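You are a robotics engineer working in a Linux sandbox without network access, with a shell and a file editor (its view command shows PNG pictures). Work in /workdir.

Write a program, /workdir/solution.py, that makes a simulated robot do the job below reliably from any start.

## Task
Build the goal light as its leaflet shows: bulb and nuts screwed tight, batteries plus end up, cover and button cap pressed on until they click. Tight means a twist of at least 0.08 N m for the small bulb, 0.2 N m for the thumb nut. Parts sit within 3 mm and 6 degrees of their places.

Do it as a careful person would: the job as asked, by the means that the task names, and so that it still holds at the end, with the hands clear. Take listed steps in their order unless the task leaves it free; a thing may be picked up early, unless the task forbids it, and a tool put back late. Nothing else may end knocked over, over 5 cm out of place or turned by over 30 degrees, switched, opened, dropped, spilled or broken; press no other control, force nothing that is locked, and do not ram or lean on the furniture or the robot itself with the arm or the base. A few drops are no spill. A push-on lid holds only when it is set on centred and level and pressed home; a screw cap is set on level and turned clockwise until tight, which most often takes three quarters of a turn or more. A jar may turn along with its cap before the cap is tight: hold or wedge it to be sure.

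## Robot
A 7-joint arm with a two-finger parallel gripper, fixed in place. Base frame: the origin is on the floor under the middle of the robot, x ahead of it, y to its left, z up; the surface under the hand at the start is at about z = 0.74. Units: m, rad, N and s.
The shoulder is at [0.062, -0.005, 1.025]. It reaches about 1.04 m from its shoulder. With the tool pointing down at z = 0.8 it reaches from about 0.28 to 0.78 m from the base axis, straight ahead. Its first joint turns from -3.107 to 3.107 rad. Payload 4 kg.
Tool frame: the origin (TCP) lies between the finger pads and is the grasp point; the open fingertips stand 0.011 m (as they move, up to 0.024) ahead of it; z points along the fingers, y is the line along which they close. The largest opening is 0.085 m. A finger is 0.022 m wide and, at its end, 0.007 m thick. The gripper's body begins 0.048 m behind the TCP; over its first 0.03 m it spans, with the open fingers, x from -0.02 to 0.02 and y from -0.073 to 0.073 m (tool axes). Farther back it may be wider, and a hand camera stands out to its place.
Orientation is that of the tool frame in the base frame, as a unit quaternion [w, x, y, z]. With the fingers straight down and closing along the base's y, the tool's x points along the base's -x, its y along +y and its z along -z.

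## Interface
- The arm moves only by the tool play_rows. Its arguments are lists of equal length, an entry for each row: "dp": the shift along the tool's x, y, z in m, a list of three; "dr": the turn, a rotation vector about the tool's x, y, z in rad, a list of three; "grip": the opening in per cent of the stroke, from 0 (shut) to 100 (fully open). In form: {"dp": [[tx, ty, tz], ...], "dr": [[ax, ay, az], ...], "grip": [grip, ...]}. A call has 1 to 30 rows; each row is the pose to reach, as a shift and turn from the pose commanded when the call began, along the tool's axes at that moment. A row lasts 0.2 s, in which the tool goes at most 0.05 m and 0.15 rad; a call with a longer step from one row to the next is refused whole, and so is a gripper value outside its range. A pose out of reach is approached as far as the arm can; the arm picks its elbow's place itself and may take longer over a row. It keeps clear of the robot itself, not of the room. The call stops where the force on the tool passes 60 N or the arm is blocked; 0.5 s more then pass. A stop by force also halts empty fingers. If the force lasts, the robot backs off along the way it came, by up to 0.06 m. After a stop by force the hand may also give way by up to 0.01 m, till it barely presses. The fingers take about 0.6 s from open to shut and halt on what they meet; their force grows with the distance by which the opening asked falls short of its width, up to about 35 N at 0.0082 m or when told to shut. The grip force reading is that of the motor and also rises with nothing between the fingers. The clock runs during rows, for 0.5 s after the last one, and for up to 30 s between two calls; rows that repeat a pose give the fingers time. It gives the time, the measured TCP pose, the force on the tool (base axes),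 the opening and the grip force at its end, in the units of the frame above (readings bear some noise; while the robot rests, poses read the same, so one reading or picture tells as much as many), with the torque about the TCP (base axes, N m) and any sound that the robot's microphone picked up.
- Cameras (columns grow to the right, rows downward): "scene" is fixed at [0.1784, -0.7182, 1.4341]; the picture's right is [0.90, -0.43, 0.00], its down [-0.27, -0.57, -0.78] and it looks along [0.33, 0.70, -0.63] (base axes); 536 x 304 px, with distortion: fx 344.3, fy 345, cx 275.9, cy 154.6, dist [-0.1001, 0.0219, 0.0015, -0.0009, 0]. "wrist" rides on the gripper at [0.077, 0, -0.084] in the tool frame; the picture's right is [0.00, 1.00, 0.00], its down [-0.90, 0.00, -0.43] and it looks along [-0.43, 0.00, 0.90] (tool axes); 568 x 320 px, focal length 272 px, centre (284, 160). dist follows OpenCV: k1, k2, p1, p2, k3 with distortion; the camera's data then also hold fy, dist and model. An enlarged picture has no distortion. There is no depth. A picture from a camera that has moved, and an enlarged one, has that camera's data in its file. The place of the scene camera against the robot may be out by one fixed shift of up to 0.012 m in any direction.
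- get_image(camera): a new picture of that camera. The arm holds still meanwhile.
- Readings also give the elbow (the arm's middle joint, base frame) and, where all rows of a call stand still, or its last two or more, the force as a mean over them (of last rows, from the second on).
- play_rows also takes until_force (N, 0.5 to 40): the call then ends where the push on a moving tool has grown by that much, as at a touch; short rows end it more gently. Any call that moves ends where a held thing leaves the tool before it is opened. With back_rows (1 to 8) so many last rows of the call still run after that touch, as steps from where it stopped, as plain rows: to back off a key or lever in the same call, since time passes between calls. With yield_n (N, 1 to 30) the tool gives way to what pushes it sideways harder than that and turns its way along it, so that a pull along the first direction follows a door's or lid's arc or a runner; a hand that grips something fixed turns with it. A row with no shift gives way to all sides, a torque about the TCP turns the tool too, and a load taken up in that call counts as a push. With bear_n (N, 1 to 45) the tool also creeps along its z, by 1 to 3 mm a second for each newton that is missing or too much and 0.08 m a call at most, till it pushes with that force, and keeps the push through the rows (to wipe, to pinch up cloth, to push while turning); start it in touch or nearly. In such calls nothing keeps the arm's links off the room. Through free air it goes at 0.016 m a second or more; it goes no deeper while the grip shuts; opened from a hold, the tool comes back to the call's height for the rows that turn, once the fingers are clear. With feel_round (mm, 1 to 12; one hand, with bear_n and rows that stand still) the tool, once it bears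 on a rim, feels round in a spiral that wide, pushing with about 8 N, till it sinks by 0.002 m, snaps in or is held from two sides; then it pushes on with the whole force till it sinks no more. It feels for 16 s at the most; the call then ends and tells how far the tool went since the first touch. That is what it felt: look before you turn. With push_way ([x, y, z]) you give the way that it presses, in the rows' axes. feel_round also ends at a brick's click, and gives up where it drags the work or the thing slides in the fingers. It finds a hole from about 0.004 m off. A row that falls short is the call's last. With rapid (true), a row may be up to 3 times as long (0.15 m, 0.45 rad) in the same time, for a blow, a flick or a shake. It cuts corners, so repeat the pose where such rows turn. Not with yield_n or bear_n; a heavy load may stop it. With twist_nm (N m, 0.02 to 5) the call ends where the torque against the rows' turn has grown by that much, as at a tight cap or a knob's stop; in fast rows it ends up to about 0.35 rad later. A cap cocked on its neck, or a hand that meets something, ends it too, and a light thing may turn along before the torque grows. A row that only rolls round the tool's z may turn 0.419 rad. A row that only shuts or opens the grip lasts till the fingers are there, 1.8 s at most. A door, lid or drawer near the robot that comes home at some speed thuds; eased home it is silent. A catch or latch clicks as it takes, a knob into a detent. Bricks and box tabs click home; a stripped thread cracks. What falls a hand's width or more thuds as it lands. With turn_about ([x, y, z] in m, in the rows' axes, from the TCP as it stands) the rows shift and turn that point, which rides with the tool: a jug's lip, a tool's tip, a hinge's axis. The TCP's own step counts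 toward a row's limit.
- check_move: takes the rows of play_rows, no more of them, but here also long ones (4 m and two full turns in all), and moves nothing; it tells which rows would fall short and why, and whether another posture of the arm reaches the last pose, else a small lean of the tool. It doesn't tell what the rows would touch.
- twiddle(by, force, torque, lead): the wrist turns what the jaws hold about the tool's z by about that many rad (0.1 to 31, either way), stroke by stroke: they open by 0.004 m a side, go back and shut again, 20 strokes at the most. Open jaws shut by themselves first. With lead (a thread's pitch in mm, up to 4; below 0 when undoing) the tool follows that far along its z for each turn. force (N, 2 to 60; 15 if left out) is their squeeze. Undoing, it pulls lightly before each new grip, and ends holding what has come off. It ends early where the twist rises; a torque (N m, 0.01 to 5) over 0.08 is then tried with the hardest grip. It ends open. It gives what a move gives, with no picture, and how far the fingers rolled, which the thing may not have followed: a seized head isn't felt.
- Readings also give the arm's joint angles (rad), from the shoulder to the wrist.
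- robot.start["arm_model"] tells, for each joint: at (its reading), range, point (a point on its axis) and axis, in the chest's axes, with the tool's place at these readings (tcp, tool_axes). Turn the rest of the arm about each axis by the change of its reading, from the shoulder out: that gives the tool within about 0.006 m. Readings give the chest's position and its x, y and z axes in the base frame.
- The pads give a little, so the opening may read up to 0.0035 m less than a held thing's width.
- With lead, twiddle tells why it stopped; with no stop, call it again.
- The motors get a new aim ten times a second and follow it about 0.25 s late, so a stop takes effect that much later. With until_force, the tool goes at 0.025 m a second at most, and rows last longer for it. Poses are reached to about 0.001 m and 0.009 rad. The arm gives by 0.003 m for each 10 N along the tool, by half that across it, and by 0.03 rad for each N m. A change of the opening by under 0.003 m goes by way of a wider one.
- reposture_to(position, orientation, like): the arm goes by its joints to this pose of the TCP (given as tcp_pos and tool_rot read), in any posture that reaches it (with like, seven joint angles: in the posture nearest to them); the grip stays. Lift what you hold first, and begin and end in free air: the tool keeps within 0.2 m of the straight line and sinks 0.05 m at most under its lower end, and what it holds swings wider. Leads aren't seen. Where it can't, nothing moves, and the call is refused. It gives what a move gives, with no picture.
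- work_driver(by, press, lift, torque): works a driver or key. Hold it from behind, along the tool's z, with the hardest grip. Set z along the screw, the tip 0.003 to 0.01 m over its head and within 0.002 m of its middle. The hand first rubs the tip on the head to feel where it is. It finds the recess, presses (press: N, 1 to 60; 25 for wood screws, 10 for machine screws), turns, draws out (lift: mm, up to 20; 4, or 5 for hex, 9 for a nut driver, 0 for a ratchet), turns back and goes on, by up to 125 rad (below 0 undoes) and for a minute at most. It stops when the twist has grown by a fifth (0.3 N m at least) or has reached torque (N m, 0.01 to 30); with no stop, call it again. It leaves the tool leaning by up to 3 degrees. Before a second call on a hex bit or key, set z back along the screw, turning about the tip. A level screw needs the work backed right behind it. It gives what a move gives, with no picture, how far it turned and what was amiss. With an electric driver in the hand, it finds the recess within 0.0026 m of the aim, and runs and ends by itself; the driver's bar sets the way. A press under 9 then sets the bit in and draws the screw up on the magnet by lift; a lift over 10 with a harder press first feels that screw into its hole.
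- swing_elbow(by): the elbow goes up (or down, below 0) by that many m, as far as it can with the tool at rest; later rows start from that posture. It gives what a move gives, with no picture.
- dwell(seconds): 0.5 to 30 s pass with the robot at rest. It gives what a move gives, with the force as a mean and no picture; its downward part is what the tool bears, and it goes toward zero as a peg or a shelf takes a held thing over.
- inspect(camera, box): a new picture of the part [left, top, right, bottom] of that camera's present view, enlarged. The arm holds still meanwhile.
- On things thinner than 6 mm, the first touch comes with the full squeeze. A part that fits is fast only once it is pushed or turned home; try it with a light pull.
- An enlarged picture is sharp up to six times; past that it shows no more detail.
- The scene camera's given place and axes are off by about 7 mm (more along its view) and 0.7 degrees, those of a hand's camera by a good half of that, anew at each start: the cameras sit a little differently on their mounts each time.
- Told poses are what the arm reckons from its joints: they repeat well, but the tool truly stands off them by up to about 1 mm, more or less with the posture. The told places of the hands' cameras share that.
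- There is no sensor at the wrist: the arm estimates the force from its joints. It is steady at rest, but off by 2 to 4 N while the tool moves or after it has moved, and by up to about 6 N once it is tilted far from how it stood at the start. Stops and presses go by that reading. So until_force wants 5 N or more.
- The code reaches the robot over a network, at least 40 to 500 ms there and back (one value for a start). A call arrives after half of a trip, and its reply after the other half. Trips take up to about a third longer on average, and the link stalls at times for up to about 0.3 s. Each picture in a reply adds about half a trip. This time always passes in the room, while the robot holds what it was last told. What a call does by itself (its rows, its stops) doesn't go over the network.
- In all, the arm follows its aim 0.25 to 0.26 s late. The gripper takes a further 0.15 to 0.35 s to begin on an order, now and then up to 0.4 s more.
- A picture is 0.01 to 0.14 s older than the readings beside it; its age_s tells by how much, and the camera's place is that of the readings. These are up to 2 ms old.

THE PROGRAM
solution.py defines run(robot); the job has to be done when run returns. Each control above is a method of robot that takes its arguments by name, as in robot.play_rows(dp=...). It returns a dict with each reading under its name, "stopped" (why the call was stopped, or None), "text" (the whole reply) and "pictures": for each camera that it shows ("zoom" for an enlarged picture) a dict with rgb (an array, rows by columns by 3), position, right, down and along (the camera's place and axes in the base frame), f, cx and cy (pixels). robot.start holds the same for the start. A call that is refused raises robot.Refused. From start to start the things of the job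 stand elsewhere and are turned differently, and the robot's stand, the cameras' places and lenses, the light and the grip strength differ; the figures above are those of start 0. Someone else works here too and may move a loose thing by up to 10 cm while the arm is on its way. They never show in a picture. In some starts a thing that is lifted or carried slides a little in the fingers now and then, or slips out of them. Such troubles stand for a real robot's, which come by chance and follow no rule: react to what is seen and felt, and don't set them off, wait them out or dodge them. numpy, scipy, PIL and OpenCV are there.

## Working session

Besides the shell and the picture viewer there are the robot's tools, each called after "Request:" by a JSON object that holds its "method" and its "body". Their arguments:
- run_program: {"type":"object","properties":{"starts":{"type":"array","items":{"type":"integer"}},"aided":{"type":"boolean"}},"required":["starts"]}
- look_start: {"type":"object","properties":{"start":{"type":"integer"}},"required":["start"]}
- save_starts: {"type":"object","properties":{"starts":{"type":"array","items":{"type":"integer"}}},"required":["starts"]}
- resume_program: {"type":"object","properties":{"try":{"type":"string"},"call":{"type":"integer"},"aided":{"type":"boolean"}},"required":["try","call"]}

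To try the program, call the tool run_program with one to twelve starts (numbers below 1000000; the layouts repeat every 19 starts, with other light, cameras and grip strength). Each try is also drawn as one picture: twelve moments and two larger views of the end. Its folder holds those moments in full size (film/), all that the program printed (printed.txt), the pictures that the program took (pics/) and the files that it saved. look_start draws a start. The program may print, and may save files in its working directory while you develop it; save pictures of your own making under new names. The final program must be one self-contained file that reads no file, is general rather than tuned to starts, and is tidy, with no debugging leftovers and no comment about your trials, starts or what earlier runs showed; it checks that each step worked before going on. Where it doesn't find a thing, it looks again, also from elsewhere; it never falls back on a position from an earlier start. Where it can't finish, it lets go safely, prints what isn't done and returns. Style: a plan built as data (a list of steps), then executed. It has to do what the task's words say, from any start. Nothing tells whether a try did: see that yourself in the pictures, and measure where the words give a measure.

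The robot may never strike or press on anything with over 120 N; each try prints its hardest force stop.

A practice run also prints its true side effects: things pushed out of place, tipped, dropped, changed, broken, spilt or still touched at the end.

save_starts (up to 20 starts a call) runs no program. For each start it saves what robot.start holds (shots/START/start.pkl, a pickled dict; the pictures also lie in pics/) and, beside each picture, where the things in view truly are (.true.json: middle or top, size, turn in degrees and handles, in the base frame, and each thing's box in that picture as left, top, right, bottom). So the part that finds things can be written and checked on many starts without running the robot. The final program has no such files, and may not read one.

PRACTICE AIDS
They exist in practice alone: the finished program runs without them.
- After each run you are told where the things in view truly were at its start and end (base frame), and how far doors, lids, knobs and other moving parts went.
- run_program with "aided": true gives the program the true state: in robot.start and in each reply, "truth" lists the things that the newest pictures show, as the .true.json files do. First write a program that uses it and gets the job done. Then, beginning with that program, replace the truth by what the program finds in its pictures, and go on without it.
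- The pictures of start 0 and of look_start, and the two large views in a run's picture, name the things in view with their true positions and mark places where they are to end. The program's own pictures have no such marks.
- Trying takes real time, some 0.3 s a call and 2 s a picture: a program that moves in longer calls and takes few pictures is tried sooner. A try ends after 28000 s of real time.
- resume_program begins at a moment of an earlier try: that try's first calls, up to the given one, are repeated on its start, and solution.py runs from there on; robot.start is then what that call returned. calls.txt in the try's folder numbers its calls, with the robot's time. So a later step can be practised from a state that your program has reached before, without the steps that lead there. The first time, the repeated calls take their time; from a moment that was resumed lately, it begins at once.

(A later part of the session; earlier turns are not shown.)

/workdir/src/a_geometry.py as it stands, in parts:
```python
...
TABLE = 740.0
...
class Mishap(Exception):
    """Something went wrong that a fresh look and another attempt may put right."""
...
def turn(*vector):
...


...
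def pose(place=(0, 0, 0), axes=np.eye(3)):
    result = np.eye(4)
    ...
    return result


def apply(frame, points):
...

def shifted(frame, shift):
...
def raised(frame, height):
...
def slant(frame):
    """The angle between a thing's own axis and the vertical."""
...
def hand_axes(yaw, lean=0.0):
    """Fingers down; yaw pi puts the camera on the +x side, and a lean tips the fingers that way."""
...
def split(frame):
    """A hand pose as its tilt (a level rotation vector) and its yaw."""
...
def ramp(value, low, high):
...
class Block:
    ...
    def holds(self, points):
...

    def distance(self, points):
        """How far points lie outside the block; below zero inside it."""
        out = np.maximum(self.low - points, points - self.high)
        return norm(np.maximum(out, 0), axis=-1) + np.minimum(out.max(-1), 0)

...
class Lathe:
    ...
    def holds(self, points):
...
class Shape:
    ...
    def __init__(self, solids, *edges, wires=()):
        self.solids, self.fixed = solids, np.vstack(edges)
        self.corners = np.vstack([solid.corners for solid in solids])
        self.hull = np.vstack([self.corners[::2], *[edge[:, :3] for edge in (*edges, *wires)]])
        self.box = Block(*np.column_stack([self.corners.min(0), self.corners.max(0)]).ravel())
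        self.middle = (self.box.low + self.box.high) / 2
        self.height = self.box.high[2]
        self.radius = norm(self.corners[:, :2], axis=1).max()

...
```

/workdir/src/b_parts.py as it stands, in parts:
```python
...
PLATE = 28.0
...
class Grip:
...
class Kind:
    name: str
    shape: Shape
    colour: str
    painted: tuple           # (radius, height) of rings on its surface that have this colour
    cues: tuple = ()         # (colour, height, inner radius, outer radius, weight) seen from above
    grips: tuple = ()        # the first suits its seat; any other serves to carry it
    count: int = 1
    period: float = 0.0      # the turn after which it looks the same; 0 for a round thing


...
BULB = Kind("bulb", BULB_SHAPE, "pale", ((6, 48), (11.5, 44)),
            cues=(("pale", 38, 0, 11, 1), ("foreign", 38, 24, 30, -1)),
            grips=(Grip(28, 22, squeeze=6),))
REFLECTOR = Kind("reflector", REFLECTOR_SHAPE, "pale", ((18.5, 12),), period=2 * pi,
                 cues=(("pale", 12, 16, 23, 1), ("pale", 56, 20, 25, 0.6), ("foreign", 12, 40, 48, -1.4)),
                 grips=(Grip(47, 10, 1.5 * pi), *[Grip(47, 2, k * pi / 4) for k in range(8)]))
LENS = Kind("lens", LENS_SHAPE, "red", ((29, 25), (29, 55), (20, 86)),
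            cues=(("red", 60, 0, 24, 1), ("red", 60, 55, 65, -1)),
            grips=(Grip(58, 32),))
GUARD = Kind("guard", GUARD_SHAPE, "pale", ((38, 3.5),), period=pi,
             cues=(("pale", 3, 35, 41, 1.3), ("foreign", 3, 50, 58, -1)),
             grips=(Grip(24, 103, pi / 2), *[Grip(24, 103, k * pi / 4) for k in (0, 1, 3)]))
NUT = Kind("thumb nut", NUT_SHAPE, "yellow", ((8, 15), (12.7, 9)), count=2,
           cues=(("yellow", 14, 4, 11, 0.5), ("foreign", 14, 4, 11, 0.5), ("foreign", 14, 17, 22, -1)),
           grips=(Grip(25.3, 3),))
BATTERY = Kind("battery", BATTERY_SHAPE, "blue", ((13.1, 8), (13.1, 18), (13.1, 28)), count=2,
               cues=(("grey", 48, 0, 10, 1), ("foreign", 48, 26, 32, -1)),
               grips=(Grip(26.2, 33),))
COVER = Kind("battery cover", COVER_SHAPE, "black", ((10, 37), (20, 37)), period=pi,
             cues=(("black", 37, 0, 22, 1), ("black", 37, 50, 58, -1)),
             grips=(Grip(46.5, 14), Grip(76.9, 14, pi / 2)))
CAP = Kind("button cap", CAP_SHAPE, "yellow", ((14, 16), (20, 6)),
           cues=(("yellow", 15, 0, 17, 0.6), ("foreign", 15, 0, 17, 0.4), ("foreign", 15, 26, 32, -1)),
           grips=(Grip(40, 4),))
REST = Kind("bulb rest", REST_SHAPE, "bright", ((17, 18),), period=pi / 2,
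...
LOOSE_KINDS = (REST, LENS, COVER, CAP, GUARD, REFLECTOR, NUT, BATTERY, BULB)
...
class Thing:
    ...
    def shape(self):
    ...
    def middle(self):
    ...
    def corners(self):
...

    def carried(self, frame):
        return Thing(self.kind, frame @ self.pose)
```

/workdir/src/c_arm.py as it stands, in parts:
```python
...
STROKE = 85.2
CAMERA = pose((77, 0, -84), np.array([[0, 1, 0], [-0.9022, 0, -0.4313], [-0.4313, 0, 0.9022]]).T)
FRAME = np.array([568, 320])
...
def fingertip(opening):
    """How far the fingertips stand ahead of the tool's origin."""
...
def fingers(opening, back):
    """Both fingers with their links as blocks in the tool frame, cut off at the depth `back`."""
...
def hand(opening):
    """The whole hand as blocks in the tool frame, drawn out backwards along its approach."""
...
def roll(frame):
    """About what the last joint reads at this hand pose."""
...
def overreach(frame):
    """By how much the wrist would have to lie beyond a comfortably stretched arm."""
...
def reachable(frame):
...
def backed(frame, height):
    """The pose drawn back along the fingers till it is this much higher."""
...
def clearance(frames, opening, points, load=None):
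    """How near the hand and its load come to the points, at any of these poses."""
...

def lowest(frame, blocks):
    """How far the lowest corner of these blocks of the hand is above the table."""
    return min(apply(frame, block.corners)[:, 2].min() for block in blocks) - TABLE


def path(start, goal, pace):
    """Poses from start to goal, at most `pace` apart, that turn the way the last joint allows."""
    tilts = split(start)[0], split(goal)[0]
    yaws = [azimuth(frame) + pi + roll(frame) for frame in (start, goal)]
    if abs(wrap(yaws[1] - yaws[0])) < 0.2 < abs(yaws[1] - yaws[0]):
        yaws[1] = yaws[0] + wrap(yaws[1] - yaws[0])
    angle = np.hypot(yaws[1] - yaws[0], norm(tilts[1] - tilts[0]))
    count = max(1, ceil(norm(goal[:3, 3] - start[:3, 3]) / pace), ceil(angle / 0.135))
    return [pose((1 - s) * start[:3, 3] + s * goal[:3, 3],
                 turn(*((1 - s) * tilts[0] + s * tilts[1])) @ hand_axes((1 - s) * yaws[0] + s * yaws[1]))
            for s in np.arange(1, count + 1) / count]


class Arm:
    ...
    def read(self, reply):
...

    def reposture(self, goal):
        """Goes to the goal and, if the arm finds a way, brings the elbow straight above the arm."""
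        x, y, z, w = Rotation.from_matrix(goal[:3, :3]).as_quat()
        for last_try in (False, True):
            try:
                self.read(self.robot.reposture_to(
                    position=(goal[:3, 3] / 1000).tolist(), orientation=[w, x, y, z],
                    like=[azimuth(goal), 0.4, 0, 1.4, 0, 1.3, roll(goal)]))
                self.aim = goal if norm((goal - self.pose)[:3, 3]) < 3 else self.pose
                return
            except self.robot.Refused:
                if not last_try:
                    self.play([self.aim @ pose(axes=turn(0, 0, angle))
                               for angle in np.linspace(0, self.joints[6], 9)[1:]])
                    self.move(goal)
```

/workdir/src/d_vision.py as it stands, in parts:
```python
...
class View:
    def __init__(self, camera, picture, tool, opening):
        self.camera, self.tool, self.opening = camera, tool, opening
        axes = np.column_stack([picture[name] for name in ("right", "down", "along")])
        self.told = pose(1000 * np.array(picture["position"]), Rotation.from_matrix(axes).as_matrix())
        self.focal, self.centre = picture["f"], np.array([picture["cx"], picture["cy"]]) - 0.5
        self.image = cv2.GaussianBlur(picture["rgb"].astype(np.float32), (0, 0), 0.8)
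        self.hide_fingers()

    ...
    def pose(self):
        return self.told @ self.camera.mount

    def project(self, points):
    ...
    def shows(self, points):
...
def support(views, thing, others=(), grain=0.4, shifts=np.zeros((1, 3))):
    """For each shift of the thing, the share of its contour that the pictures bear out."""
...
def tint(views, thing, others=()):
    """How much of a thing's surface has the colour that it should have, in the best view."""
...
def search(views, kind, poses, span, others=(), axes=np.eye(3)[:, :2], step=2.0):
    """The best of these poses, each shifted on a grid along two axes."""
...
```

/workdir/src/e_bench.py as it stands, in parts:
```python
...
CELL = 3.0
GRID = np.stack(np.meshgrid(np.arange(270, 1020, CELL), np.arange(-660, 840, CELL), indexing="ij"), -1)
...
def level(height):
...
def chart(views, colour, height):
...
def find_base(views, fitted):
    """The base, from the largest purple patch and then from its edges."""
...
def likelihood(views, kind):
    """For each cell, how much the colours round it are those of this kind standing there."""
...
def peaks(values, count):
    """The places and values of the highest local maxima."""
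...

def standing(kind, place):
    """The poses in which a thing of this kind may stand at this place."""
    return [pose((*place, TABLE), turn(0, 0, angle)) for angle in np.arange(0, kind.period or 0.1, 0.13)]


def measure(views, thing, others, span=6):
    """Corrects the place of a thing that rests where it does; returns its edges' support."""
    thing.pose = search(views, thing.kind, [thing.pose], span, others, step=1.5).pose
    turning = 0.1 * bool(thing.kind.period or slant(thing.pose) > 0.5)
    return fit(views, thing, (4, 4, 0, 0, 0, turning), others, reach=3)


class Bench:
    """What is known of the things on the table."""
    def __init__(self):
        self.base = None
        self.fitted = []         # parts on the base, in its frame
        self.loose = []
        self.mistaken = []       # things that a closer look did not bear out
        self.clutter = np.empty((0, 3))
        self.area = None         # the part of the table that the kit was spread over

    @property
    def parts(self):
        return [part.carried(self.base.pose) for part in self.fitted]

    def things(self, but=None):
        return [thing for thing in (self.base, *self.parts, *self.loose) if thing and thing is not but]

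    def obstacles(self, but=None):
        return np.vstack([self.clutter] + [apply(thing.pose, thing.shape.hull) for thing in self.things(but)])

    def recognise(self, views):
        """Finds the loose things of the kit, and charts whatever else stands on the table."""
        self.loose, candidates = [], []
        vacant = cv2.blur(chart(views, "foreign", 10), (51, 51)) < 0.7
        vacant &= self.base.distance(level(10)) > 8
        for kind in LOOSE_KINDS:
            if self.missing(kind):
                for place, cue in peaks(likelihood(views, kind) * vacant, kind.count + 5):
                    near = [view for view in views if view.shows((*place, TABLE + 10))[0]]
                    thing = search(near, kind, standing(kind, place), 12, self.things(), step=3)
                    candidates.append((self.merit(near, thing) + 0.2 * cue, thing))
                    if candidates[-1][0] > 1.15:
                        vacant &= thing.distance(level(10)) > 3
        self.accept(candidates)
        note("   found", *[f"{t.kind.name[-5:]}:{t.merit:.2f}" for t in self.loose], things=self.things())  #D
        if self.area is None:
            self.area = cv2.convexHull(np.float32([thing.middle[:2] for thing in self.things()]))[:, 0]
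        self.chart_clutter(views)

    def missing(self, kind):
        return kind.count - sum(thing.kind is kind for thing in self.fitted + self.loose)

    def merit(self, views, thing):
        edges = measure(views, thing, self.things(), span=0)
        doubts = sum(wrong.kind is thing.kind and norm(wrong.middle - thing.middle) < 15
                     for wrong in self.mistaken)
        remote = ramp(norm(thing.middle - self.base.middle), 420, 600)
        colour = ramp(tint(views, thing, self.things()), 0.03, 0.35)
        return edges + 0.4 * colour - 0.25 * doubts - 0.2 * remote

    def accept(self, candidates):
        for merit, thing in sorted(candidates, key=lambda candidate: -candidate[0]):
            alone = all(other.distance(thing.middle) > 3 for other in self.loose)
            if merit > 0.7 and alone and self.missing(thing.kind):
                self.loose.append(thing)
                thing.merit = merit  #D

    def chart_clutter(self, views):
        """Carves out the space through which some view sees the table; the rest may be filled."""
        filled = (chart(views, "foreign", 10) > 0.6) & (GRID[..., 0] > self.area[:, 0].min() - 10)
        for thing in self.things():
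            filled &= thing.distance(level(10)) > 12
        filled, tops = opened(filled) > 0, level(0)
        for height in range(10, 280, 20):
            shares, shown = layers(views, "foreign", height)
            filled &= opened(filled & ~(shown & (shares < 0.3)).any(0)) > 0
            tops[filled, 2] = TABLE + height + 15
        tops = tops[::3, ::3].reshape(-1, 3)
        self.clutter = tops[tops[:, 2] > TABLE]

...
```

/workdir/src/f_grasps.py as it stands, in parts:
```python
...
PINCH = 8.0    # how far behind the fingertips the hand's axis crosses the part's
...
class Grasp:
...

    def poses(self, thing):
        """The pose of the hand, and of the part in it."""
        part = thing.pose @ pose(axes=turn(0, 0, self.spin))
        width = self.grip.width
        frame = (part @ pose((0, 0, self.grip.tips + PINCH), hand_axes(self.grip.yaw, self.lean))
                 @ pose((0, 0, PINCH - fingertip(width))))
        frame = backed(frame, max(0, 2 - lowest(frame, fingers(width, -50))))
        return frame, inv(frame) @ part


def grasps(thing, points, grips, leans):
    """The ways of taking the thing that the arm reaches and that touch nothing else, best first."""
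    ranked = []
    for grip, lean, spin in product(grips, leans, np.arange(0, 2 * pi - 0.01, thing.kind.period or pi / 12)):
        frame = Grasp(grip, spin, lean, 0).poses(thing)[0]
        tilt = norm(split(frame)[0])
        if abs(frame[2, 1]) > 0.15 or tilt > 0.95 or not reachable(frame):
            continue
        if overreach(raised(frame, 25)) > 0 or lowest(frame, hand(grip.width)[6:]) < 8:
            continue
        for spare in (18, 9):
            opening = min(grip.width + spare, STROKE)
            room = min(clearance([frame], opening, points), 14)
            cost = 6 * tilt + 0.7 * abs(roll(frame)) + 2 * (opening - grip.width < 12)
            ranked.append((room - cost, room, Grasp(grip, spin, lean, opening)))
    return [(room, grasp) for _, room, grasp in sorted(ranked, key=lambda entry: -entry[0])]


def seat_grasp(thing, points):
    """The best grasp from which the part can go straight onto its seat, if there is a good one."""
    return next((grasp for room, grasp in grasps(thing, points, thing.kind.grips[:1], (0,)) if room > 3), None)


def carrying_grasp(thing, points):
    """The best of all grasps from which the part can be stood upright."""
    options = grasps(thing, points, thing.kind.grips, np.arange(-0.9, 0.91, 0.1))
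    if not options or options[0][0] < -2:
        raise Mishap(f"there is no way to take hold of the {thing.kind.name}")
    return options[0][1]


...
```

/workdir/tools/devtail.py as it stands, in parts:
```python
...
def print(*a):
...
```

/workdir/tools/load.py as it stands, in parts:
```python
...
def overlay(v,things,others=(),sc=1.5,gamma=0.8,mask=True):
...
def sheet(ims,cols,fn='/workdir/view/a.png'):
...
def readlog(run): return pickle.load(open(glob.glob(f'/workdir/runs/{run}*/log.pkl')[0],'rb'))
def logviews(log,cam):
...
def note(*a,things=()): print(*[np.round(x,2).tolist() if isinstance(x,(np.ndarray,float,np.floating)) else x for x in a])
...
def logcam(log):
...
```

```bash
cd /workdir; cp -r src /tmp/src_019; cat > /tmp/ed.py <<'E'
def sub(p,a,b,n=1):
    p='/workdir/'+p; s=open(p).read(); assert a in s,(p,a); open(p,'w').write(s.replace(a,b) if n==0 else s.replace(a,b,n))
def between(p,a,b,new):
    p='/workdir/'+p; s=open(p).read(); i=s.index(a); j=s.index(b,i) if b else len(s); open(p,'w').write(s[:i]+new+s[j:])
E
cp /tmp/ed.py tools/ed.py; cat > /tmp/e1.py <<'E'
from ed import *
sub('src/a_geometry.py',"np.vstack([self.corners[::2], *[edge","np.vstack([np.zeros(3), self.corners[::2], *[edge")
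sub('src/a_geometry.py',"        self.hull = np.vstack([np.zeros(3), self.corners[::2], *[edge[:, :3] for edge in (*edges, *wires)]])\n",
 "        self.hull = np.vstack([np.zeros(3), self.corners, *[edge[:, :3] for edge in (*edges, *wires)]])\n")
P='src/b_parts.py'
sub(P,"    count: int = 1\n","    falls: tuple = ()        # (slant, spin about its own axis) of the ways it lies once toppled\n    count: int = 1\n")
sub(P,"grips=(Grip(28, 22, squeeze=6),))","grips=(Grip(28, 22, squeeze=6),), falls=((1.31, 0),))")
sub(P,"for k in range(8)]))","for k in range(8)]),\n                 falls=((pi / 2, -pi / 2),))")
sub(P,"grips=(Grip(58, 32),))","grips=(Grip(58, 32),), falls=((pi / 2, 0),))")
sub(P,"for k in (0, 1, 3)]))","for k in (0, 1, 3)]),\n             falls=tuple((1.61, pi / 2 + spin) for spin in (-0.9, -0.45, 0, 0.45, 0.9)))")
sub(P,"grips=(Grip(25.3, 3),))","grips=(Grip(25.3, 3),), falls=((pi / 2, 0),))")
sub(P,"grips=(Grip(26.2, 33),))","grips=(Grip(26.2, 33),), falls=((pi / 2, 0),))")
sub(P,"Grip(76.9, 14, pi / 2)))","Grip(76.9, 14, pi / 2)), falls=((pi / 2, 0), (pi / 2, pi / 2)))")
sub(P,"grips=(Grip(40, 4),))","grips=(Grip(40, 4),), falls=((pi / 2, 0),))")
sub(P,"    def distance(self, points):\n        return self.shape.box","""    @property
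    def hull(self):
        return apply(self.pose, self.shape.hull)

    @property
    def floor(self):
        return self.hull[:, 2].min()

    def distance(self, points):
        return self.shape.box""")
P='src/c_arm.py'
sub(P,"pose((77, 0, -84), np","pose((76.9, 0, -84.6), np")
between(P,"def lowest(","def path(",'''def lowest(frame, blocks, floor=TABLE):
    """How far the lowest corner of these blocks of the hand is above the floor."""
    return apply(frame, np.vstack([block.corners for block in blocks]))[:, 2].min() - floor


''')
sub(P,"    def reposture(self, goal):",'''    def raise_elbow(self):
        """Brings the elbow back over the arm once it has wandered off to one side."""
        if abs(self.joints[2]) > 0.6:
            before = self.joints[2]  #D
            self.read(self.robot.swing_elbow(by=0.2))
            note("   elbow", before, self.joints[2], (self.pose - self.aim)[:3, 3])  #D

    def reposture(self, goal):''')
P='src/d_vision.py'
between(P,"        axes = np.column_stack([picture","        self.focal,","")
sub(P,"return self.told @ self.camera.mount","return self.tool @ CAMERA @ self.camera.mount")
P='src/e_bench.py'
between(P,"def standing(","def measure(",'''def resting(kind, place, headings, fall=(0, 0)):
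    """The poses, one for each heading, of a thing that rests with its middle over the place."""
    thing = Thing(kind, pose(axes=turn(0, fall[0], 0) @ turn(0, 0, fall[1])))
    frame = shifted(thing.pose, (*-thing.middle[:2], -thing.floor))
    return [pose(place, turn(0, 0, angle)) @ frame for angle in headings]


''')
sub(P,"[apply(thing.pose, thing.shape.hull) for thing in self.things(but)]","[thing.hull for thing in self.things(but)]")
between(P,"    def recognise(","    def missing(",'''    def recognise(self, views):
        """Finds the loose things of the kit, and charts whatever else stands on the table."""
        self.loose = []
        ground = cv2.blur(chart(views, "foreign", 10), (51, 51)) < 0.7
        ground &= self.base.distance(level(10)) > 8
        candidates = list(self.standing(views, ground.copy()))
        self.accept(candidates, 1.05)
        self.accept(candidates + list(self.fallen(views, ground)), 0.7)
        note("   found", *[f"{t.kind.name[-5:]}:{t.merit:.2f}" + "L" * int(slant(t.pose) > 0.5) + "P" * int(t.floor > 750) for t in self.loose], things=self.things())  #D
        if self.area is None:
            self.area = cv2.convexHull(np.float32([thing.middle[:2] for thing in self.things()]))[:, 0]
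        self.chart_clutter(views)

    def standing(self, views, ground):
        """Candidates, with their merits, for the things that stand on the table."""
        for kind in filter(self.missing, LOOSE_KINDS):
            for place, cue in peaks(likelihood(views, kind) * ground, kind.count + 5):
                poses = resting(kind, (*place, TABLE), np.arange(0, kind.period or 0.1, 0.13))
                merit, thing = self.judge(views, kind, poses, 12)
                yield merit + 0.2 * cue, thing
                if merit + 0.2 * cue > 1.15:
                    ground &= thing.distance(level(10)) > 3

    def fallen(self, views, ground):
        """Candidates for missing parts that have toppled, or have dropped onto the base."""
        plate = self.base.distance(level(10)) < 0
        for thing in self.loose:
            ground &= thing.distance(level(10)) > 5
        for thing in (self.base, *self.parts):
            plate &= ~thing.shape.holds(apply(inv(thing.pose), level(PLATE + 2)))
        for kind in filter(self.missing, LOOSE_KINDS):
            size = int(max(kind.shape.height, 24) / CELL)
            for floor, region, falls in ((0, ground, kind.falls), (PLATE, plate, ((0, 0), *kind.falls))):
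                shares = region * np.minimum(*[chart(views, name, floor + 15) for name in (kind.colour, "foreign")])
                for (place, cue), fall in product(peaks(cv2.blur(shares, (size, size)), 3), falls):
                    span = 2 * pi if fall[0] else kind.period or 0.1
                    for headings in np.array_split(np.arange(0, span, 0.16), ceil(span / pi)):
                        poses = resting(kind, (*place, TABLE + floor), headings, fall)
                        merit, thing = self.judge(views, kind, poses, 21)
                        yield merit + 0.2 * cue, thing

''')
between(P,"    def merit(self","    def chart_clutter(",'''    def judge(self, views, kind, poses, span):
        """The thing that fits best near these poses, and how well its edges and colour bear it out."""
        views = [view for view in views if view.shows(Thing(kind, poses[0]).middle)[0]]
        thing = search(views, kind, poses, span, self.things(), step=3)
        edges = measure(views, thing, self.things(), span=0)
        doubts = sum(wrong.kind is kind and norm(wrong.pose - thing.pose) < 12 for wrong in self.mistaken)
        remote = ramp(norm(thing.middle - self.base.middle), 420, 600)
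        colour = tint(views, thing, self.things())
        return edges + 0.4 * ramp(colour, 0.03, 0.35) + 0.1 * (colour - 0.7) - 0.25 * doubts - 0.2 * remote, thing

    def accept(self, candidates, least):
        for merit, thing in sorted(candidates, key=lambda candidate: -candidate[0]):
            alone = all(other.distance(thing.middle) > 3 for other in self.loose)
            if merit > least and alone and self.missing(thing.kind):
                self.loose.append(thing)
                thing.merit = merit  #D

''')
P='src/f_grasps.py'
between(P,"    def poses(self","",'''    def poses(self, thing):
        """The pose of the hand, and of the part in it."""
        grip, part = self.grip, thing.pose @ pose(axes=turn(0, 0, self.spin))
        tips = fingers(grip.width, -50)
        hold = (pose((0, 0, grip.tips + PINCH), hand_axes(grip.yaw, self.lean))
                @ pose((0, 0, PINCH - fingertip(grip.width))))
        if abs(self.lean) < 1:
            hold = backed(hold, max(0, 2 - lowest(hold, tips, 0)))
        frame = backed(part @ hold, max(0, 2 - lowest(part @ hold, tips, thing.floor)))
        return frame, inv(frame) @ part


def workable(frame, opening, floor):
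    """Whether the hand is upright enough for its housing to stay off the floor."""
    return frame[2, 2] < -np.cos(0.95) and lowest(frame, hand(opening)[6:], floor) > 8


def setting_down(load, opening):
    """The hand pose over the origin that rests its load on the table, as upright as may be."""
    lean = atan2(load.pose[0, 2], -load.pose[2, 2])
    for tipped in sorted({0, *(side * fall[0] for fall in load.kind.falls for side in (-1, 1))}, key=abs):
        axes = hand_axes(0, lean - tipped)
        part = load.carried(pose(axes=axes))
        frame = pose((*-part.middle[:2], TABLE - part.floor), axes)
        if workable(frame, opening, TABLE):
            return frame
    return None


def grasps(thing, points, grips, leans):
    """The ways of taking the thing that the arm reaches and that touch nothing else, best first.

    Each comes with the slant in which the thing could then be set down.
    """
    ranked = []
    for grip, spin in product(grips, np.arange(0, 2 * pi - 0.01, thing.kind.period or pi / 24)):
        closing = thing.pose[:3, :3] @ turn(0, 0, spin + grip.yaw)[:, 1]
        if abs(closing[2]) > (0.07 if not thing.kind.period else 0.2):
            continue
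        for lean in leans:
            if (thing.pose[:3, :3] @ hand_axes(spin + grip.yaw, lean))[2, 2] > -0.5:
                continue
            frame, hold = Grasp(grip, spin, lean, 0).poses(thing)
            if not (workable(frame, grip.width, thing.floor) and reachable(frame)):
                continue
            down = setting_down(Thing(thing.kind, hold), grip.width)
            if down is None or overreach(raised(frame, 25)) > 0:
                continue
            tilt = max(norm(split(frame)[0]), norm(split(down)[0]))
            for spare in (18, 9):
                opening = min(grip.width + spare, STROKE)
                room = min(clearance([frame], opening, points), 14)
                cost = 6 * tilt + 0.7 * abs(roll(frame)) + 2 * (opening - grip.width < 12)
                ranked.append((cost - room, room, slant(down @ hold), Grasp(grip, spin, lean, opening)))
    return [entry[1:] for entry in sorted(ranked, key=lambda entry: entry[0])]


def seat_grasp(thing, points):
    """The best grasp from which the part can go straight onto its seat, if there is a good one."""
    return next((grasp for room, _, grasp in grasps(thing, points, thing.kind.grips[:1], (0,)) if room > 3), None)


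def righting_grasp(thing, points):
    """The best grasp from which a toppled part can be set down more upright, if there is one."""
    options = grasps(thing, points, thing.kind.grips, np.arange(-3.1, 3.2, 0.1))
    return next((grasp for room, left, grasp in options if room > 3 and left < slant(thing.pose) - 0.5), None)


def carrying_grasp(thing, points):
    """The best of all grasps, to take the part to a better place."""
    options = grasps(thing, points, thing.kind.grips, np.arange(-3.1, 3.2, 0.1))
    if not options or options[0][0] < -2:
        raise Mishap(f"there is no way to take hold of the {thing.kind.name}")
    return options[0][2]


def free_spot(bench, load, opening, near):
    """A pose in which the hand can set its load down on the table, to be taken again well."""
    points, down = bench.obstacles(), setting_down(load, opening)
    if down is None:
        raise Mishap(f"the {load.kind.name} cannot be set down as it is held")
    next_grasp = seat_grasp if slant(down @ load.pose) < 0.5 else righting_grasp
    places = [place for place in GRID[::6, ::6].reshape(-1, 2)
              if 400 < norm(place) < 690 and cv2.pointPolygonTest(bench.area, tuple(place), True) > -10
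              and bench.base.distance(np.array([*place, TABLE + 10])) > 30]
    room = {tuple(place): norm(points[:, :2] - place, axis=1).min() for place in places}
    wanted = load.shape.radius + 50
    for place in sorted(room, key=lambda p: norm(near - p) / 10 - min(room[p], wanted))[:60]:
        frames = [pose((*place, 0), turn(0, 0, yaw)) @ down for yaw in np.arange(0, 2 * pi, pi / 8)]
        for frame in sorted(frames, key=lambda frame: abs(roll(frame))):
            if (reachable(frame) and reachable(backed(frame, 60)) and clearance([frame], opening, points, load) > 12
                    and next_grasp(load.carried(frame), points)):
                return frame
    raise Mishap("there is no free spot on the table")
''')
E
tools/py /tmp/e1.py; cat > /tmp/t.py <<'E'
from load import *
import time
log=readlog('019_start1'); cam=logcam(log); V=logviews(log,cam)
for ks in ([5,7,9,11,13,15],[37,39,41,43,45,47],[54,56,58,60,62,64],[67,69,71,73,75,77]):
    t=time.time(); vs=[V[k] for k in ks]; b=Bench(); b.base=find_base(vs,[]); b.recognise(vs); print(b.base.pose[:2,3],time.time()-t)
    for th in b.loose:
        if th.kind is BULB:
            print(th.middle,th.pose[:3,2]); t=time.time(); P=b.obstacles(th)
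            g=seat_grasp(th,P) or righting_grasp(th,P) or carrying_grasp(th,P); f,h=g.poses(th); print(g,split(f),time.time()-t)
            t=time.time(); b.loose.remove(th); L=Thing(BULB,h); fr=free_spot(b,L,40,f[:2,3]); print(fr[:3,3],split(fr),slant(fr@h),time.time()-t)
E
tools/py /tmp/t.py
```

```text
   found n cap:1.45 lens:1.44  rest:1.44 b nut:1.34 b nut:1.33 bulb:1.30 ector:1.27 ttery:1.09 ttery:1.07 cover:1.05 guard:1.02L
[569.53 134.77] 26.261128664016724
[718.09 317.16 763.85] [0. 0. 1.]
Grasp(grip=Grip(width=28, tips=22, yaw=0.0, squeeze=6), spin=np.float64(3.141592653589793), lean=np.float64(0.10000000000000275), opening=46) (array([-0. , -0.1,  0. ]), 3.141592653589793) 2.3705732822418213
[502.87 382.87 785.62] (array([ 0.07, -0.07,  0.  ]), -2.356194490192345) 0.0 0.20106983184814453
   found lens:1.46 n cap:1.45  rest:1.45 cover:1.36 b nut:1.35 ector:1.31 b nut:1.30 ttery:1.13 guard:1.12 ttery:1.08 bulb:0.90LP
[569.42 135.08] 8.277899980545044
[578.81 135.85 780.53] [-0.96  0.1   0.26]
Grasp(grip=Grip(width=28, tips=22, yaw=0.0, squeeze=6), spin=np.float64(0.0), lean=np.float64(-1.2999999999999985), opening=46) (array([-0.  , -0.01,  0.  ]), 3.0358652789908507) 0.2711148262023926
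[426.36 134.34 769.78] (array([-0.  , -0.01,  0.  ]), 2.748893571891069) 1.31 0.3781874179840088
   found n cap:1.47 lens:1.44  rest:1.42 b nut:1.38 cover:1.36 b nut:1.32 ector:1.26 ttery:1.13 ttery:1.09 guard:1.05 bulb:0.97LP
[569.52 135.16] 19.089061737060547
[579.9  134.72 780.53] [-0.96  0.09  0.26]
Grasp(grip=Grip(width=28, tips=22, yaw=0.0, squeeze=6), spin=np.float64(0.0), lean=np.float64(-1.2999999999999985), opening=46) (array([-0.  , -0.01,  0.  ]), 3.053357108069473) 0.24109482765197754
[426.36 134.34 769.78] (array([-0.  , -0.01,  0.  ]), 2.748893571891069) 1.31 0.33609724044799805
   found  rest:1.47 n cap:1.46 lens:1.44 b nut:1.36 b nut:1.31 cover:1.24 ector:1.23 guard:1.15 ttery:1.10 ttery:1.07 bulb:0.96LP
[569.6 134.7] 8.629141807556152
[579.6  132.08 780.53] [-0.93  0.26  0.26]
Grasp(grip=Grip(width=28, tips=22, yaw=0.0, squeeze=6), spin=np.float64(0.0), lean=np.float64(-1.2999999999999985), opening=46) (array([-0.  , -0.01,  0.  ]), 2.8739561409322487) 0.2881038188934326
[426.36 134.34 769.78] (array([-0.  , -0.01,  0.  ]), 2.748893571891069) 1.31 0.39963793754577637
```

```bash
cd /workdir; cat > /tmp/t.py <<'E'
from load import *
import time
log=readlog('019_start1'); cam=logcam(log); V=logviews(log,cam)
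vs=[V[k] for k in [37,39,41,43,45,47]]; b=Bench(); b.base=find_base(vs,[])
ground = cv2.blur(chart(vs, "foreign", 10), (51, 51)) < 0.7
g0=ground.copy()
ground &= b.base.distance(level(10)) > 8
c=list(b.standing(vs,ground.copy())); b.accept(c,1.0)
F=list(b.fallen(vs,ground))
for m,t in F: print(round(m,2),t.kind.name,t.middle,t.pose[:3,2])
ims=[(np.dstack([chart(vs,'pale',15),chart(vs,'foreign',15),ground*.5])*255).astype(np.uint8)[::-1,::-1].copy()]
ims+=[overlay(v,[t for m,t in F if m>.5],sc=1.2,mask=False) for v in vs[3:5]]
ims[0]=cv2.resize(ims[0],None,fx=1.36,fy=1.36)
sheet(ims,2)
E
tools/py /tmp/t.py
```

```text
0.8 bulb [ 851.91 -387.66  752.53] [0.96 0.11 0.26]
0.8 bulb [ 851.48 -385.57  752.53] [ 0.96 -0.07  0.26]
0.8 bulb [ 851.91 -387.66  752.53] [0.96 0.11 0.26]
0.8 bulb [ 851.48 -385.57  752.53] [ 0.96 -0.07  0.26]
0.8 bulb [ 851.91 -387.66  752.53] [0.96 0.11 0.26]
0.8 bulb [ 851.48 -385.57  752.53] [ 0.96 -0.07  0.26]
0.68 bulb [576.6  117.61 791.85] [0. 0. 1.]
0.9 bulb [578.81 135.85 780.53] [-0.96  0.1   0.26]
0.83 bulb [579.51 139.02 780.53] [-0.95 -0.17  0.26]
-0.04 bulb [537.   -24.   791.85] [0. 0. 1.]
-0.04 bulb [537.   -24.   780.53] [0.97 0.   0.26]
-0.04 bulb [537.   -24.   780.53] [-0.96 -0.06  0.26]
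0.6 bulb [526.5  -21.87 791.85] [0. 0. 1.]
0.25 bulb [535.2  -10.45 780.53] [-0.96  0.11  0.26]
0.72 bulb [543.29  -4.68 780.53] [-0.88 -0.39  0.26]
```

View /workdir/view/a.png

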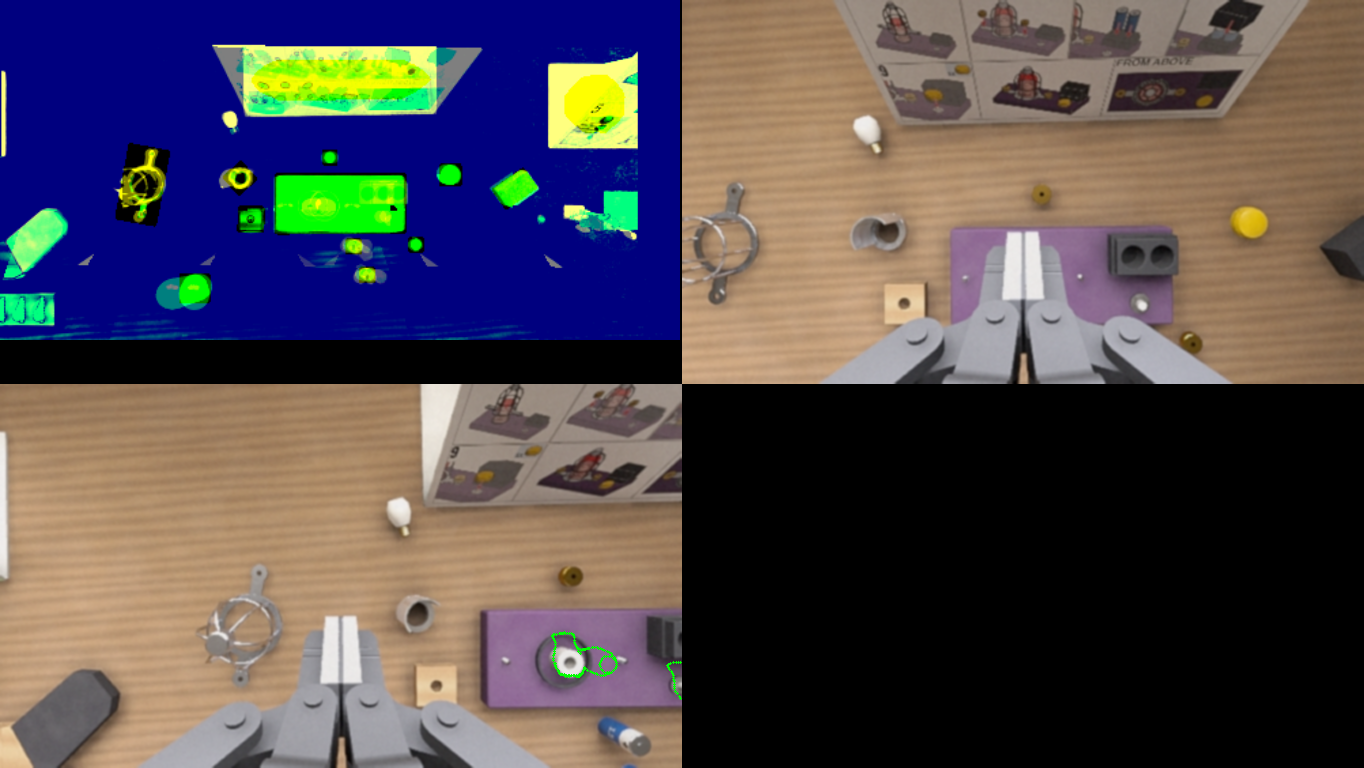

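```bash
cd /workdir; cat > /tmp/e1.py <<'E'
from ed import *
P='src/e_bench.py'
between(P,"            size = int(max(","    def missing(",'''            size = int(max(kind.shape.height, 24) / CELL)
            for floor, region, falls in ((0, ground, kind.falls), (PLATE, plate, ((0, 0), *kind.falls))):
                shares = np.minimum(*[chart(views, name, floor + 15) for name in (kind.colour, "foreign")])
                blobs = cv2.blur(shares * region, (size, size)) - 1.5 * cv2.blur(shares, (3 * size, 3 * size))
                for (place, _), fall in product(peaks(2 * blobs, 3), falls):
                    span = 2 * pi if fall[0] else kind.period or 0.1
                    for headings in np.array_split(np.arange(0, span, 0.16), ceil(span / pi)):
                        yield self.judge(views, kind, resting(kind, (*place, TABLE + floor), headings, fall), 21)

''')
sub(P,"""            alone = all(other.distance(thing.middle) > 3 for other in self.loose)
""","""            alone = all(other.distance(thing.middle) > 3 for other in self.loose)
            alone &= not any(thing.overlaps(other) for other in self.things())
""")
sub(P,"self.accept(candidates, 1.05)","self.accept(candidates, 1.0)")
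sub(P,"self.accept(candidates + list(self.fallen(views, ground)), 0.7)","self.accept([(merit - 0.2, thing) for merit, thing in candidates] + list(self.fallen(views, ground)), 0.55)")
sub('src/b_parts.py',"    def carried(self","""    def overlaps(self, other):
        core = 0.85 * self.hull + 0.15 * self.middle
        return other.shape.holds(apply(inv(other.pose), core)).mean() > 0.03

    def carried(self""")
E
tools/py /tmp/e1.py; cat > /tmp/t.py <<'E'
from load import *
import time
log=readlog('019_start1'); cam=logcam(log); V=logviews(log,cam)
for ks in ([5,7,9,11,13,15],[37,39,41,43,45,47],[54,56,58,60,62,64],[67,69,71,73,75,77]):
    t=time.time(); vs=[V[k] for k in ks]; b=Bench(); b.base=find_base(vs,[]); b.recognise(vs); print(b.base.pose[:2,3],time.time()-t)
    for th in b.loose:
        if th.kind is BULB:
            print(th.middle,th.pose[:3,2]); t=time.time(); P=b.obstacles(th)
            g=seat_grasp(th,P) or righting_grasp(th,P) or carrying_grasp(th,P); f,h=g.poses(th); print(g,split(f),time.time()-t)
            t=time.time(); b.loose.remove(th); L=Thing(BULB,h); fr=free_spot(b,L,40,f[:2,3]); print(fr[:3,3],split(fr),slant(fr@h),time.time()-t)
E
tools/py /tmp/t.py
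```

```text
   found n cap:1.45 lens:1.44  rest:1.44 b nut:1.34 b nut:1.33 bulb:1.30 ector:1.27 ttery:1.09 ttery:1.07 cover:1.05 guard:0.79L
[569.53 134.77] 16.763776063919067
[718.09 317.16 763.85] [0. 0. 1.]
Grasp(grip=Grip(width=28, tips=22, yaw=0.0, squeeze=6), spin=np.float64(3.141592653589793), lean=np.float64(0.10000000000000275), opening=46) (array([-0. , -0.1,  0. ]), 3.141592653589793) 2.3112921714782715
[502.87 382.87 785.62] (array([ 0.07, -0.07,  0.  ]), -2.356194490192345) 0.0 0.2118234634399414
   found lens:1.46 n cap:1.45  rest:1.45 cover:1.36 b nut:1.35 ector:1.31 b nut:1.30 ttery:1.13 guard:1.12 ttery:1.08 bulb:0.66L
[569.42 135.08] 7.973067760467529
[ 545.07 -442.49  752.53] [0.17 0.95 0.26]
Grasp(grip=Grip(width=28, tips=22, yaw=0.0, squeeze=6), spin=np.float64(0.0), lean=np.float64(-0.699999999999998), opening=46) (array([-0.6 ,  0.11,  0.  ]), 1.3894412876806188) 0.0662086009979248
[ 529.31 -426.    782.73] (array([ 0. , -0.7,  0. ]), 0.0) 0.0 0.16420817375183105
   found n cap:1.47 lens:1.44  rest:1.42 b nut:1.38 cover:1.36 b nut:1.32 ector:1.26 ttery:1.13 ttery:1.09 guard:1.05 bulb:0.66
[569.52 135.16] 8.390695810317993
[754.42 331.54 763.85] [0. 0. 1.]
Grasp(grip=Grip(width=28, tips=22, yaw=0.0, squeeze=6), spin=np.float64(2.617993877991494), lean=np.float64(0.400000000000003), opening=46) (array([-0.2 , -0.35,  0.  ]), 2.617993877991494) 1.6063487529754639
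[553.66 397.66 784.46] (array([ 0.28, -0.28,  0.  ]), -2.356194490192345) 0.0 0.2371068000793457
   found  rest:1.47 n cap:1.46 lens:1.44 b nut:1.36 b nut:1.31 cover:1.24 ector:1.23 guard:1.15 ttery:1.10 ttery:1.07 bulb:0.68
[569.6 134.7] 8.215092420578003
[756.13 333.7  763.85] [0. 0. 1.]
Grasp(grip=Grip(width=28, tips=22, yaw=0.0, squeeze=6), spin=np.float64(2.8797932657906435), lean=np.float64(0.30000000000000293), opening=46) (array([-0.08, -0.29,  0.  ]), 2.8797932657906435) 1.5513477325439453
[554.7 398.7 785. ] (array([ 0.21, -0.21,  0.  ]), -2.356194490192345) 1.4901161193847656e-08 0.23513579368591309
```

```bash
cd /workdir; cat > /tmp/t.py <<'E'
from load import *
import time
log=readlog('019_start1'); cam=logcam(log); V=logviews(log,cam)
ims=[]
for ks in ([5,7,9,11,13,15],[37,39,41,43,45,47]):
    vs=[V[k] for k in ks]; b=Bench(); b.base=find_base(vs,[])
    ground = cv2.blur(chart(vs, "foreign", 10), (51, 51)) < 0.7
    ground &= b.base.distance(level(10)) > 8
    c=list(b.standing(vs,ground.copy())); b.accept(c,1.0)
    print([(round(m,2),t.middle.round()) for m,t in c if b.missing(t.kind)])
    F=sorted(b.fallen(vs,ground),key=lambda e:-e[0])
    for m,t in F[:6]: print(round(m,2),t.kind.name,t.middle,t.pose[:3,2],support(vs,t,b.things()),tint(vs,t))
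    if ks[0]==5:
        g=max([e for e in c if e[1].kind is GUARD],key=lambda e:e[0])[1]
        for t in (g,F[0][1]): ims.append(overlay(vs[4],[t],sc=2.5,mask=False)[300:800,200:900])
    else:
        t=search(vs,BULB,resting(BULB,(747,328,TABLE),np.arange(0,6.3,.16),BULB.falls[0]),12,step=3); print(measure(vs,t,[],span=0),t.middle,t.pose[:3,2])
        for v in vs[3:5]:
            u=(v.project(t.middle)*6).astype(int); ims.append(overlay(v,[t],sc=6,mask=False)[u[1]-200:u[1]+200,u[0]-300:u[0]+300])
sheet(ims,2)
E
tools/py /tmp/t.py
```

```text
[(np.float64(0.09), array([597., 513., 798.])), (np.float64(0.52), array([ 856., -412.,  798.])), (np.float64(0.55), array([ 726., -421.,  798.])), (np.float64(-0.16), array([ 720., -570.,  798.])), (np.float64(0.6), array([915., -82., 798.])), (np.float64(0.61), array([924., 270., 798.]))]
0.79 guard [ 882.09 -166.97  779.82] [ 0.14 -0.99 -0.04] [0.36] 0.95921403
0.78 guard [ 882.57 -166.62  779.79] [ 0.13 -0.99 -0.04] [0.36] 0.95567614
0.78 guard [ 882.64 -166.81  779.81] [ 0.13 -0.99 -0.04] [0.35] 0.9583585
0.66 guard [ 879.28 -171.16  803.59] [ 0.25 -0.97 -0.04] [0.24] 0.8986164
0.65 guard [ 887.01 -143.52  779.82] [-0.99  0.13 -0.04] [0.23] 0.86589676
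0.65 guard [ 889.12 -150.19  779.79] [-0.97  0.25 -0.04] [0.23] 0.9168814
[(np.float64(0.92), array([411.,  32., 764.])), (np.float64(0.99), array([474.,  57., 764.])), (np.float64(0.84), array([753., 334., 764.])), (np.float64(0.74), array([594., 551., 764.])), (np.float64(0.77), array([ 557., -403.,  764.])), (np.float64(0.66), array([ 862., -547.,  764.]))]
0.85 bulb [578.81 135.85 780.53] [-0.96  0.1   0.26] [0.43] 0.85023266
0.78 bulb [579.51 139.02 780.53] [-0.95 -0.17  0.26] [0.36] 0.83327067
0.66 bulb [ 545.07 -442.49  752.53] [0.17 0.95 0.26] [0.38] 0.7860568
0.66 bulb [ 544.96 -442.61  752.53] [0.17 0.95 0.26] [0.37] 0.77984196
0.63 bulb [576.6  117.61 791.85] [0. 0. 1.] [0.21] 0.8756045
0.62 bulb [ 552.42 -414.17  752.53] [-0.37 -0.89  0.26] [0.32] 0.5879556
0.6214429218939834 [748.04 327.1  752.53] [0.87 0.42 0.26]
```

View /workdir/view/a.png

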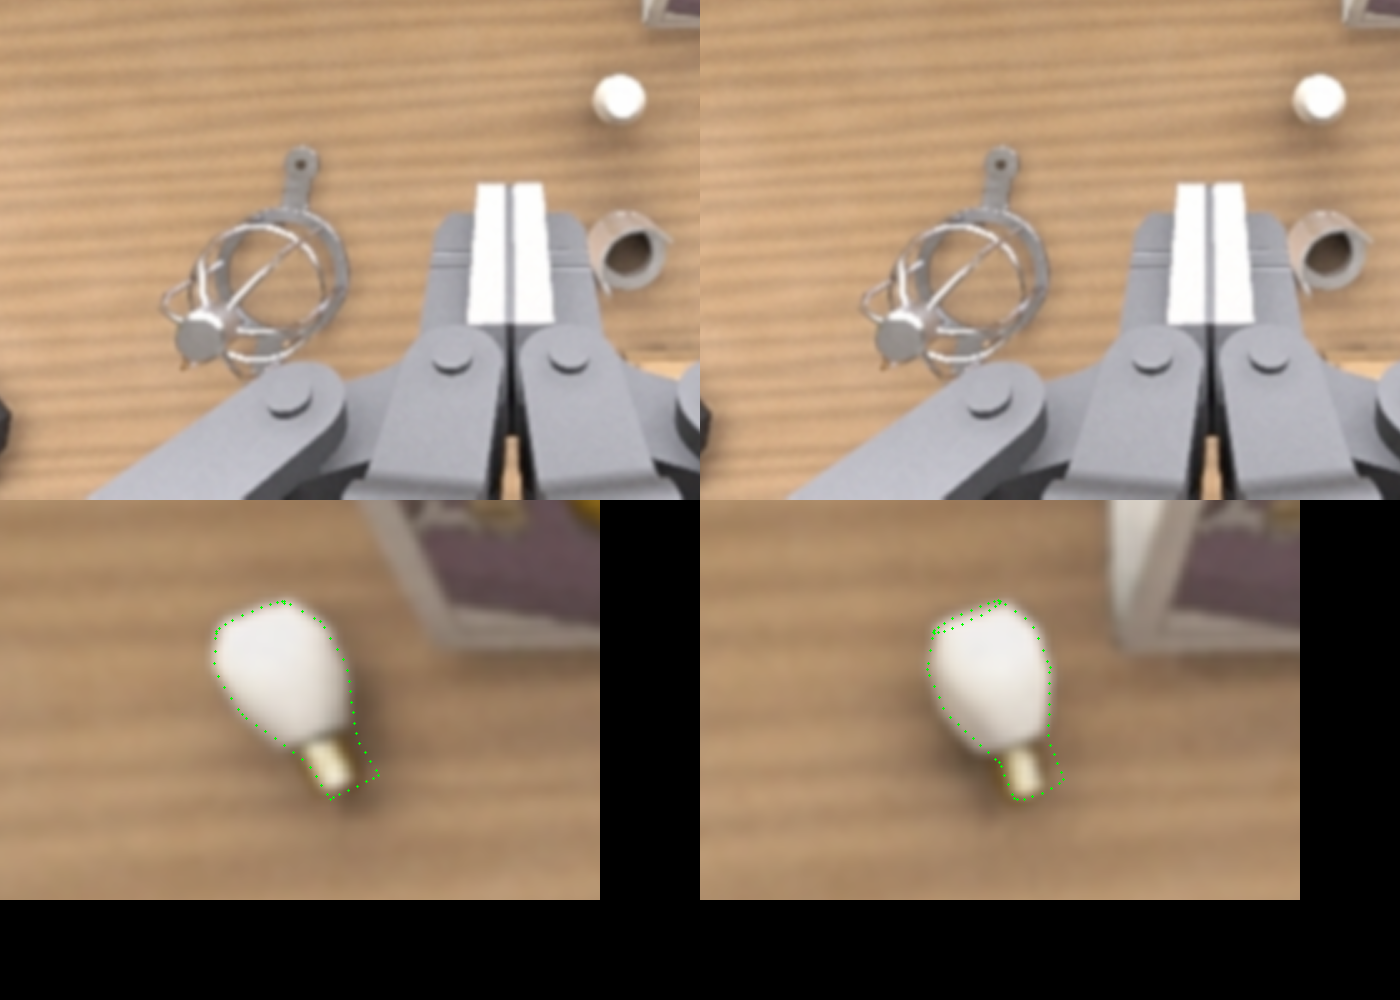

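```bash
cd /workdir; cat > /tmp/e1.py <<'E'
from ed import *
P='src/e_bench.py'
sub(P,"cv2.blur(shares, (3 * size, 3 * size))","cv2.blur(shares, (2 * size, 2 * size))")
sub(P,"for (place, _), fall in product(peaks(2 * blobs, 3), falls):","for (place, cue), fall in product(peaks(3 * blobs, 4), falls):")
sub(P,"""                        yield self.judge(views, kind, resting(kind, (*place, TABLE + floor), headings, fall), 21)
""","""                        poses = resting(kind, (*place, TABLE + floor), headings, fall)
                        yield self.judge(views, kind, poses, 21, cue)
""")
sub(P,"""                merit, thing = self.judge(views, kind, poses, 12)
                yield merit + 0.2 * cue, thing
                if merit + 0.2 * cue > 1.15:""","""                merit, thing = self.judge(views, kind, poses, 12, cue)
                yield merit, thing
                if merit > 1.15:""")
sub(P,"def judge(self, views, kind, poses, span):","def judge(self, views, kind, poses, span, cue):")
sub(P,"if view.shows(Thing(kind, poses[0]).middle)[0]]","if view.shows(Thing(kind, poses[0]).hull).mean() > 0.3]")
sub(P,"        return edges + 0.4 * ramp(colour, 0.03, 0.35) + 0.1 * (colour - 0.7) - 0.25 * doubts - 0.2 * remote, thing",
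"        looks = edges + 0.4 * ramp(colour, 0.03, 0.35) + 0.1 * (colour - 0.7) + 0.2 * min(cue, 1)\n        return looks - 0.25 * doubts - 0.2 * remote, thing")
sub(P,"self.accept([(merit - 0.2, thing) for merit, thing in candidates] + list(self.fallen(views, ground)), 0.55)","self.accept(candidates + list(self.fallen(views, ground)), 0.75)")
E
tools/py /tmp/e1.py; cat > /tmp/t.py <<'E'
from load import *
import time
log=readlog('019_start1'); cam=logcam(log); V=logviews(log,cam)
for ks in ([5,7,9,11,13,15],[37,39,41,43,45,47],[54,56,58,60,62,64],[67,69,71,73,75,77]):
    t=time.time(); vs=[V[k] for k in ks]; b=Bench(); b.base=find_base(vs,[]); b.recognise(vs); print(b.base.pose[:2,3],time.time()-t)
    for th in b.loose:
        if th.kind is BULB:
            print(th.middle,th.pose[:3,2]); t=time.time(); P=b.obstacles(th)
            g=seat_grasp(th,P) or righting_grasp(th,P) or carrying_grasp(th,P); f,h=g.poses(th); print(g,split(f),time.time()-t)
            t=time.time(); b.loose.remove(th); L=Thing(BULB,h); fr=free_spot(b,L,40,f[:2,3]); print(fr[:3,3],split(fr),slant(fr@h),time.time()-t)
E
tools/py /tmp/t.py
```

```text
   found n cap:1.45 lens:1.44  rest:1.43 b nut:1.35 b nut:1.34 bulb:1.30 ector:1.27 guard:1.20 ttery:1.09 ttery:1.07 cover:1.00
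[569.53 134.77] 7.306820631027222
[718.09 317.16 763.85] [0. 0. 1.]
Grasp(grip=Grip(width=28, tips=22, yaw=0.0, squeeze=6), spin=np.float64(3.141592653589793), lean=np.float64(0.10000000000000275), opening=46) (array([-0. , -0.1,  0. ]), 3.141592653589793) 2.523470401763916
[556.87 400.87 785.62] (array([ 0.07, -0.07,  0.  ]), -2.356194490192345) 0.0 0.24003076553344727
   found n cap:1.49 lens:1.46  rest:1.45 cover:1.36 b nut:1.35 b nut:1.33 ector:1.31 guard:1.19 ttery:1.13 ttery:1.08 bulb:1.18L
[569.42 135.08] 7.928014039993286
[748.03 327.03 752.53] [0.87 0.43 0.26]
Grasp(grip=Grip(width=28, tips=22, yaw=0.0, squeeze=6), spin=np.float64(3.141592653589793), lean=np.float64(2.000000000000005), opening=37) (array([ 0.3 , -0.62,  0.  ]), -2.683812808296805) 0.0753638744354248
[553.42 385.9  767.32] (array([-0.26, -0.64,  0.  ]), 2.748893571891069) 1.3100000000000003 0.4169905185699463
   found n cap:1.49 lens:1.44  rest:1.42 b nut:1.38 cover:1.32 b nut:1.31 ector:1.26 ttery:1.13 ttery:1.09 guard:1.05 bulb:1.25L
[569.52 135.16] 8.069072246551514
[747.07 328.51 752.53] [0.92 0.29 0.26]
Grasp(grip=Grip(width=28, tips=22, yaw=0.0, squeeze=6), spin=np.float64(3.141592653589793), lean=np.float64(1.9000000000000044), opening=37) (array([ 0.18, -0.56,  0.  ]), -2.839875548188077) 0.07323789596557617
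[554.99 403.25 767.85] (array([-0.23, -0.55,  0.  ]), 2.748893571891069) 1.31 0.39417338371276855
   found  rest:1.47 n cap:1.46 lens:1.44 b nut:1.38 b nut:1.31 cover:1.27 ector:1.23 guard:1.21 ttery:1.10 ttery:1.07 bulb:1.24L
[569.6 134.7] 8.021949529647827
[747.31 327.68 752.53] [0.92 0.31 0.26]
Grasp(grip=Grip(width=28, tips=22, yaw=0.0, squeeze=6), spin=np.float64(3.141592653589793), lean=np.float64(1.9000000000000044), opening=46) (array([ 0.19, -0.56,  0.  ]), -2.818470484603341) 0.08139467239379883
[554.99 403.25 767.85] (array([-0.23, -0.55,  0.  ]), 2.748893571891069) 1.31 0.3914017677307129
```

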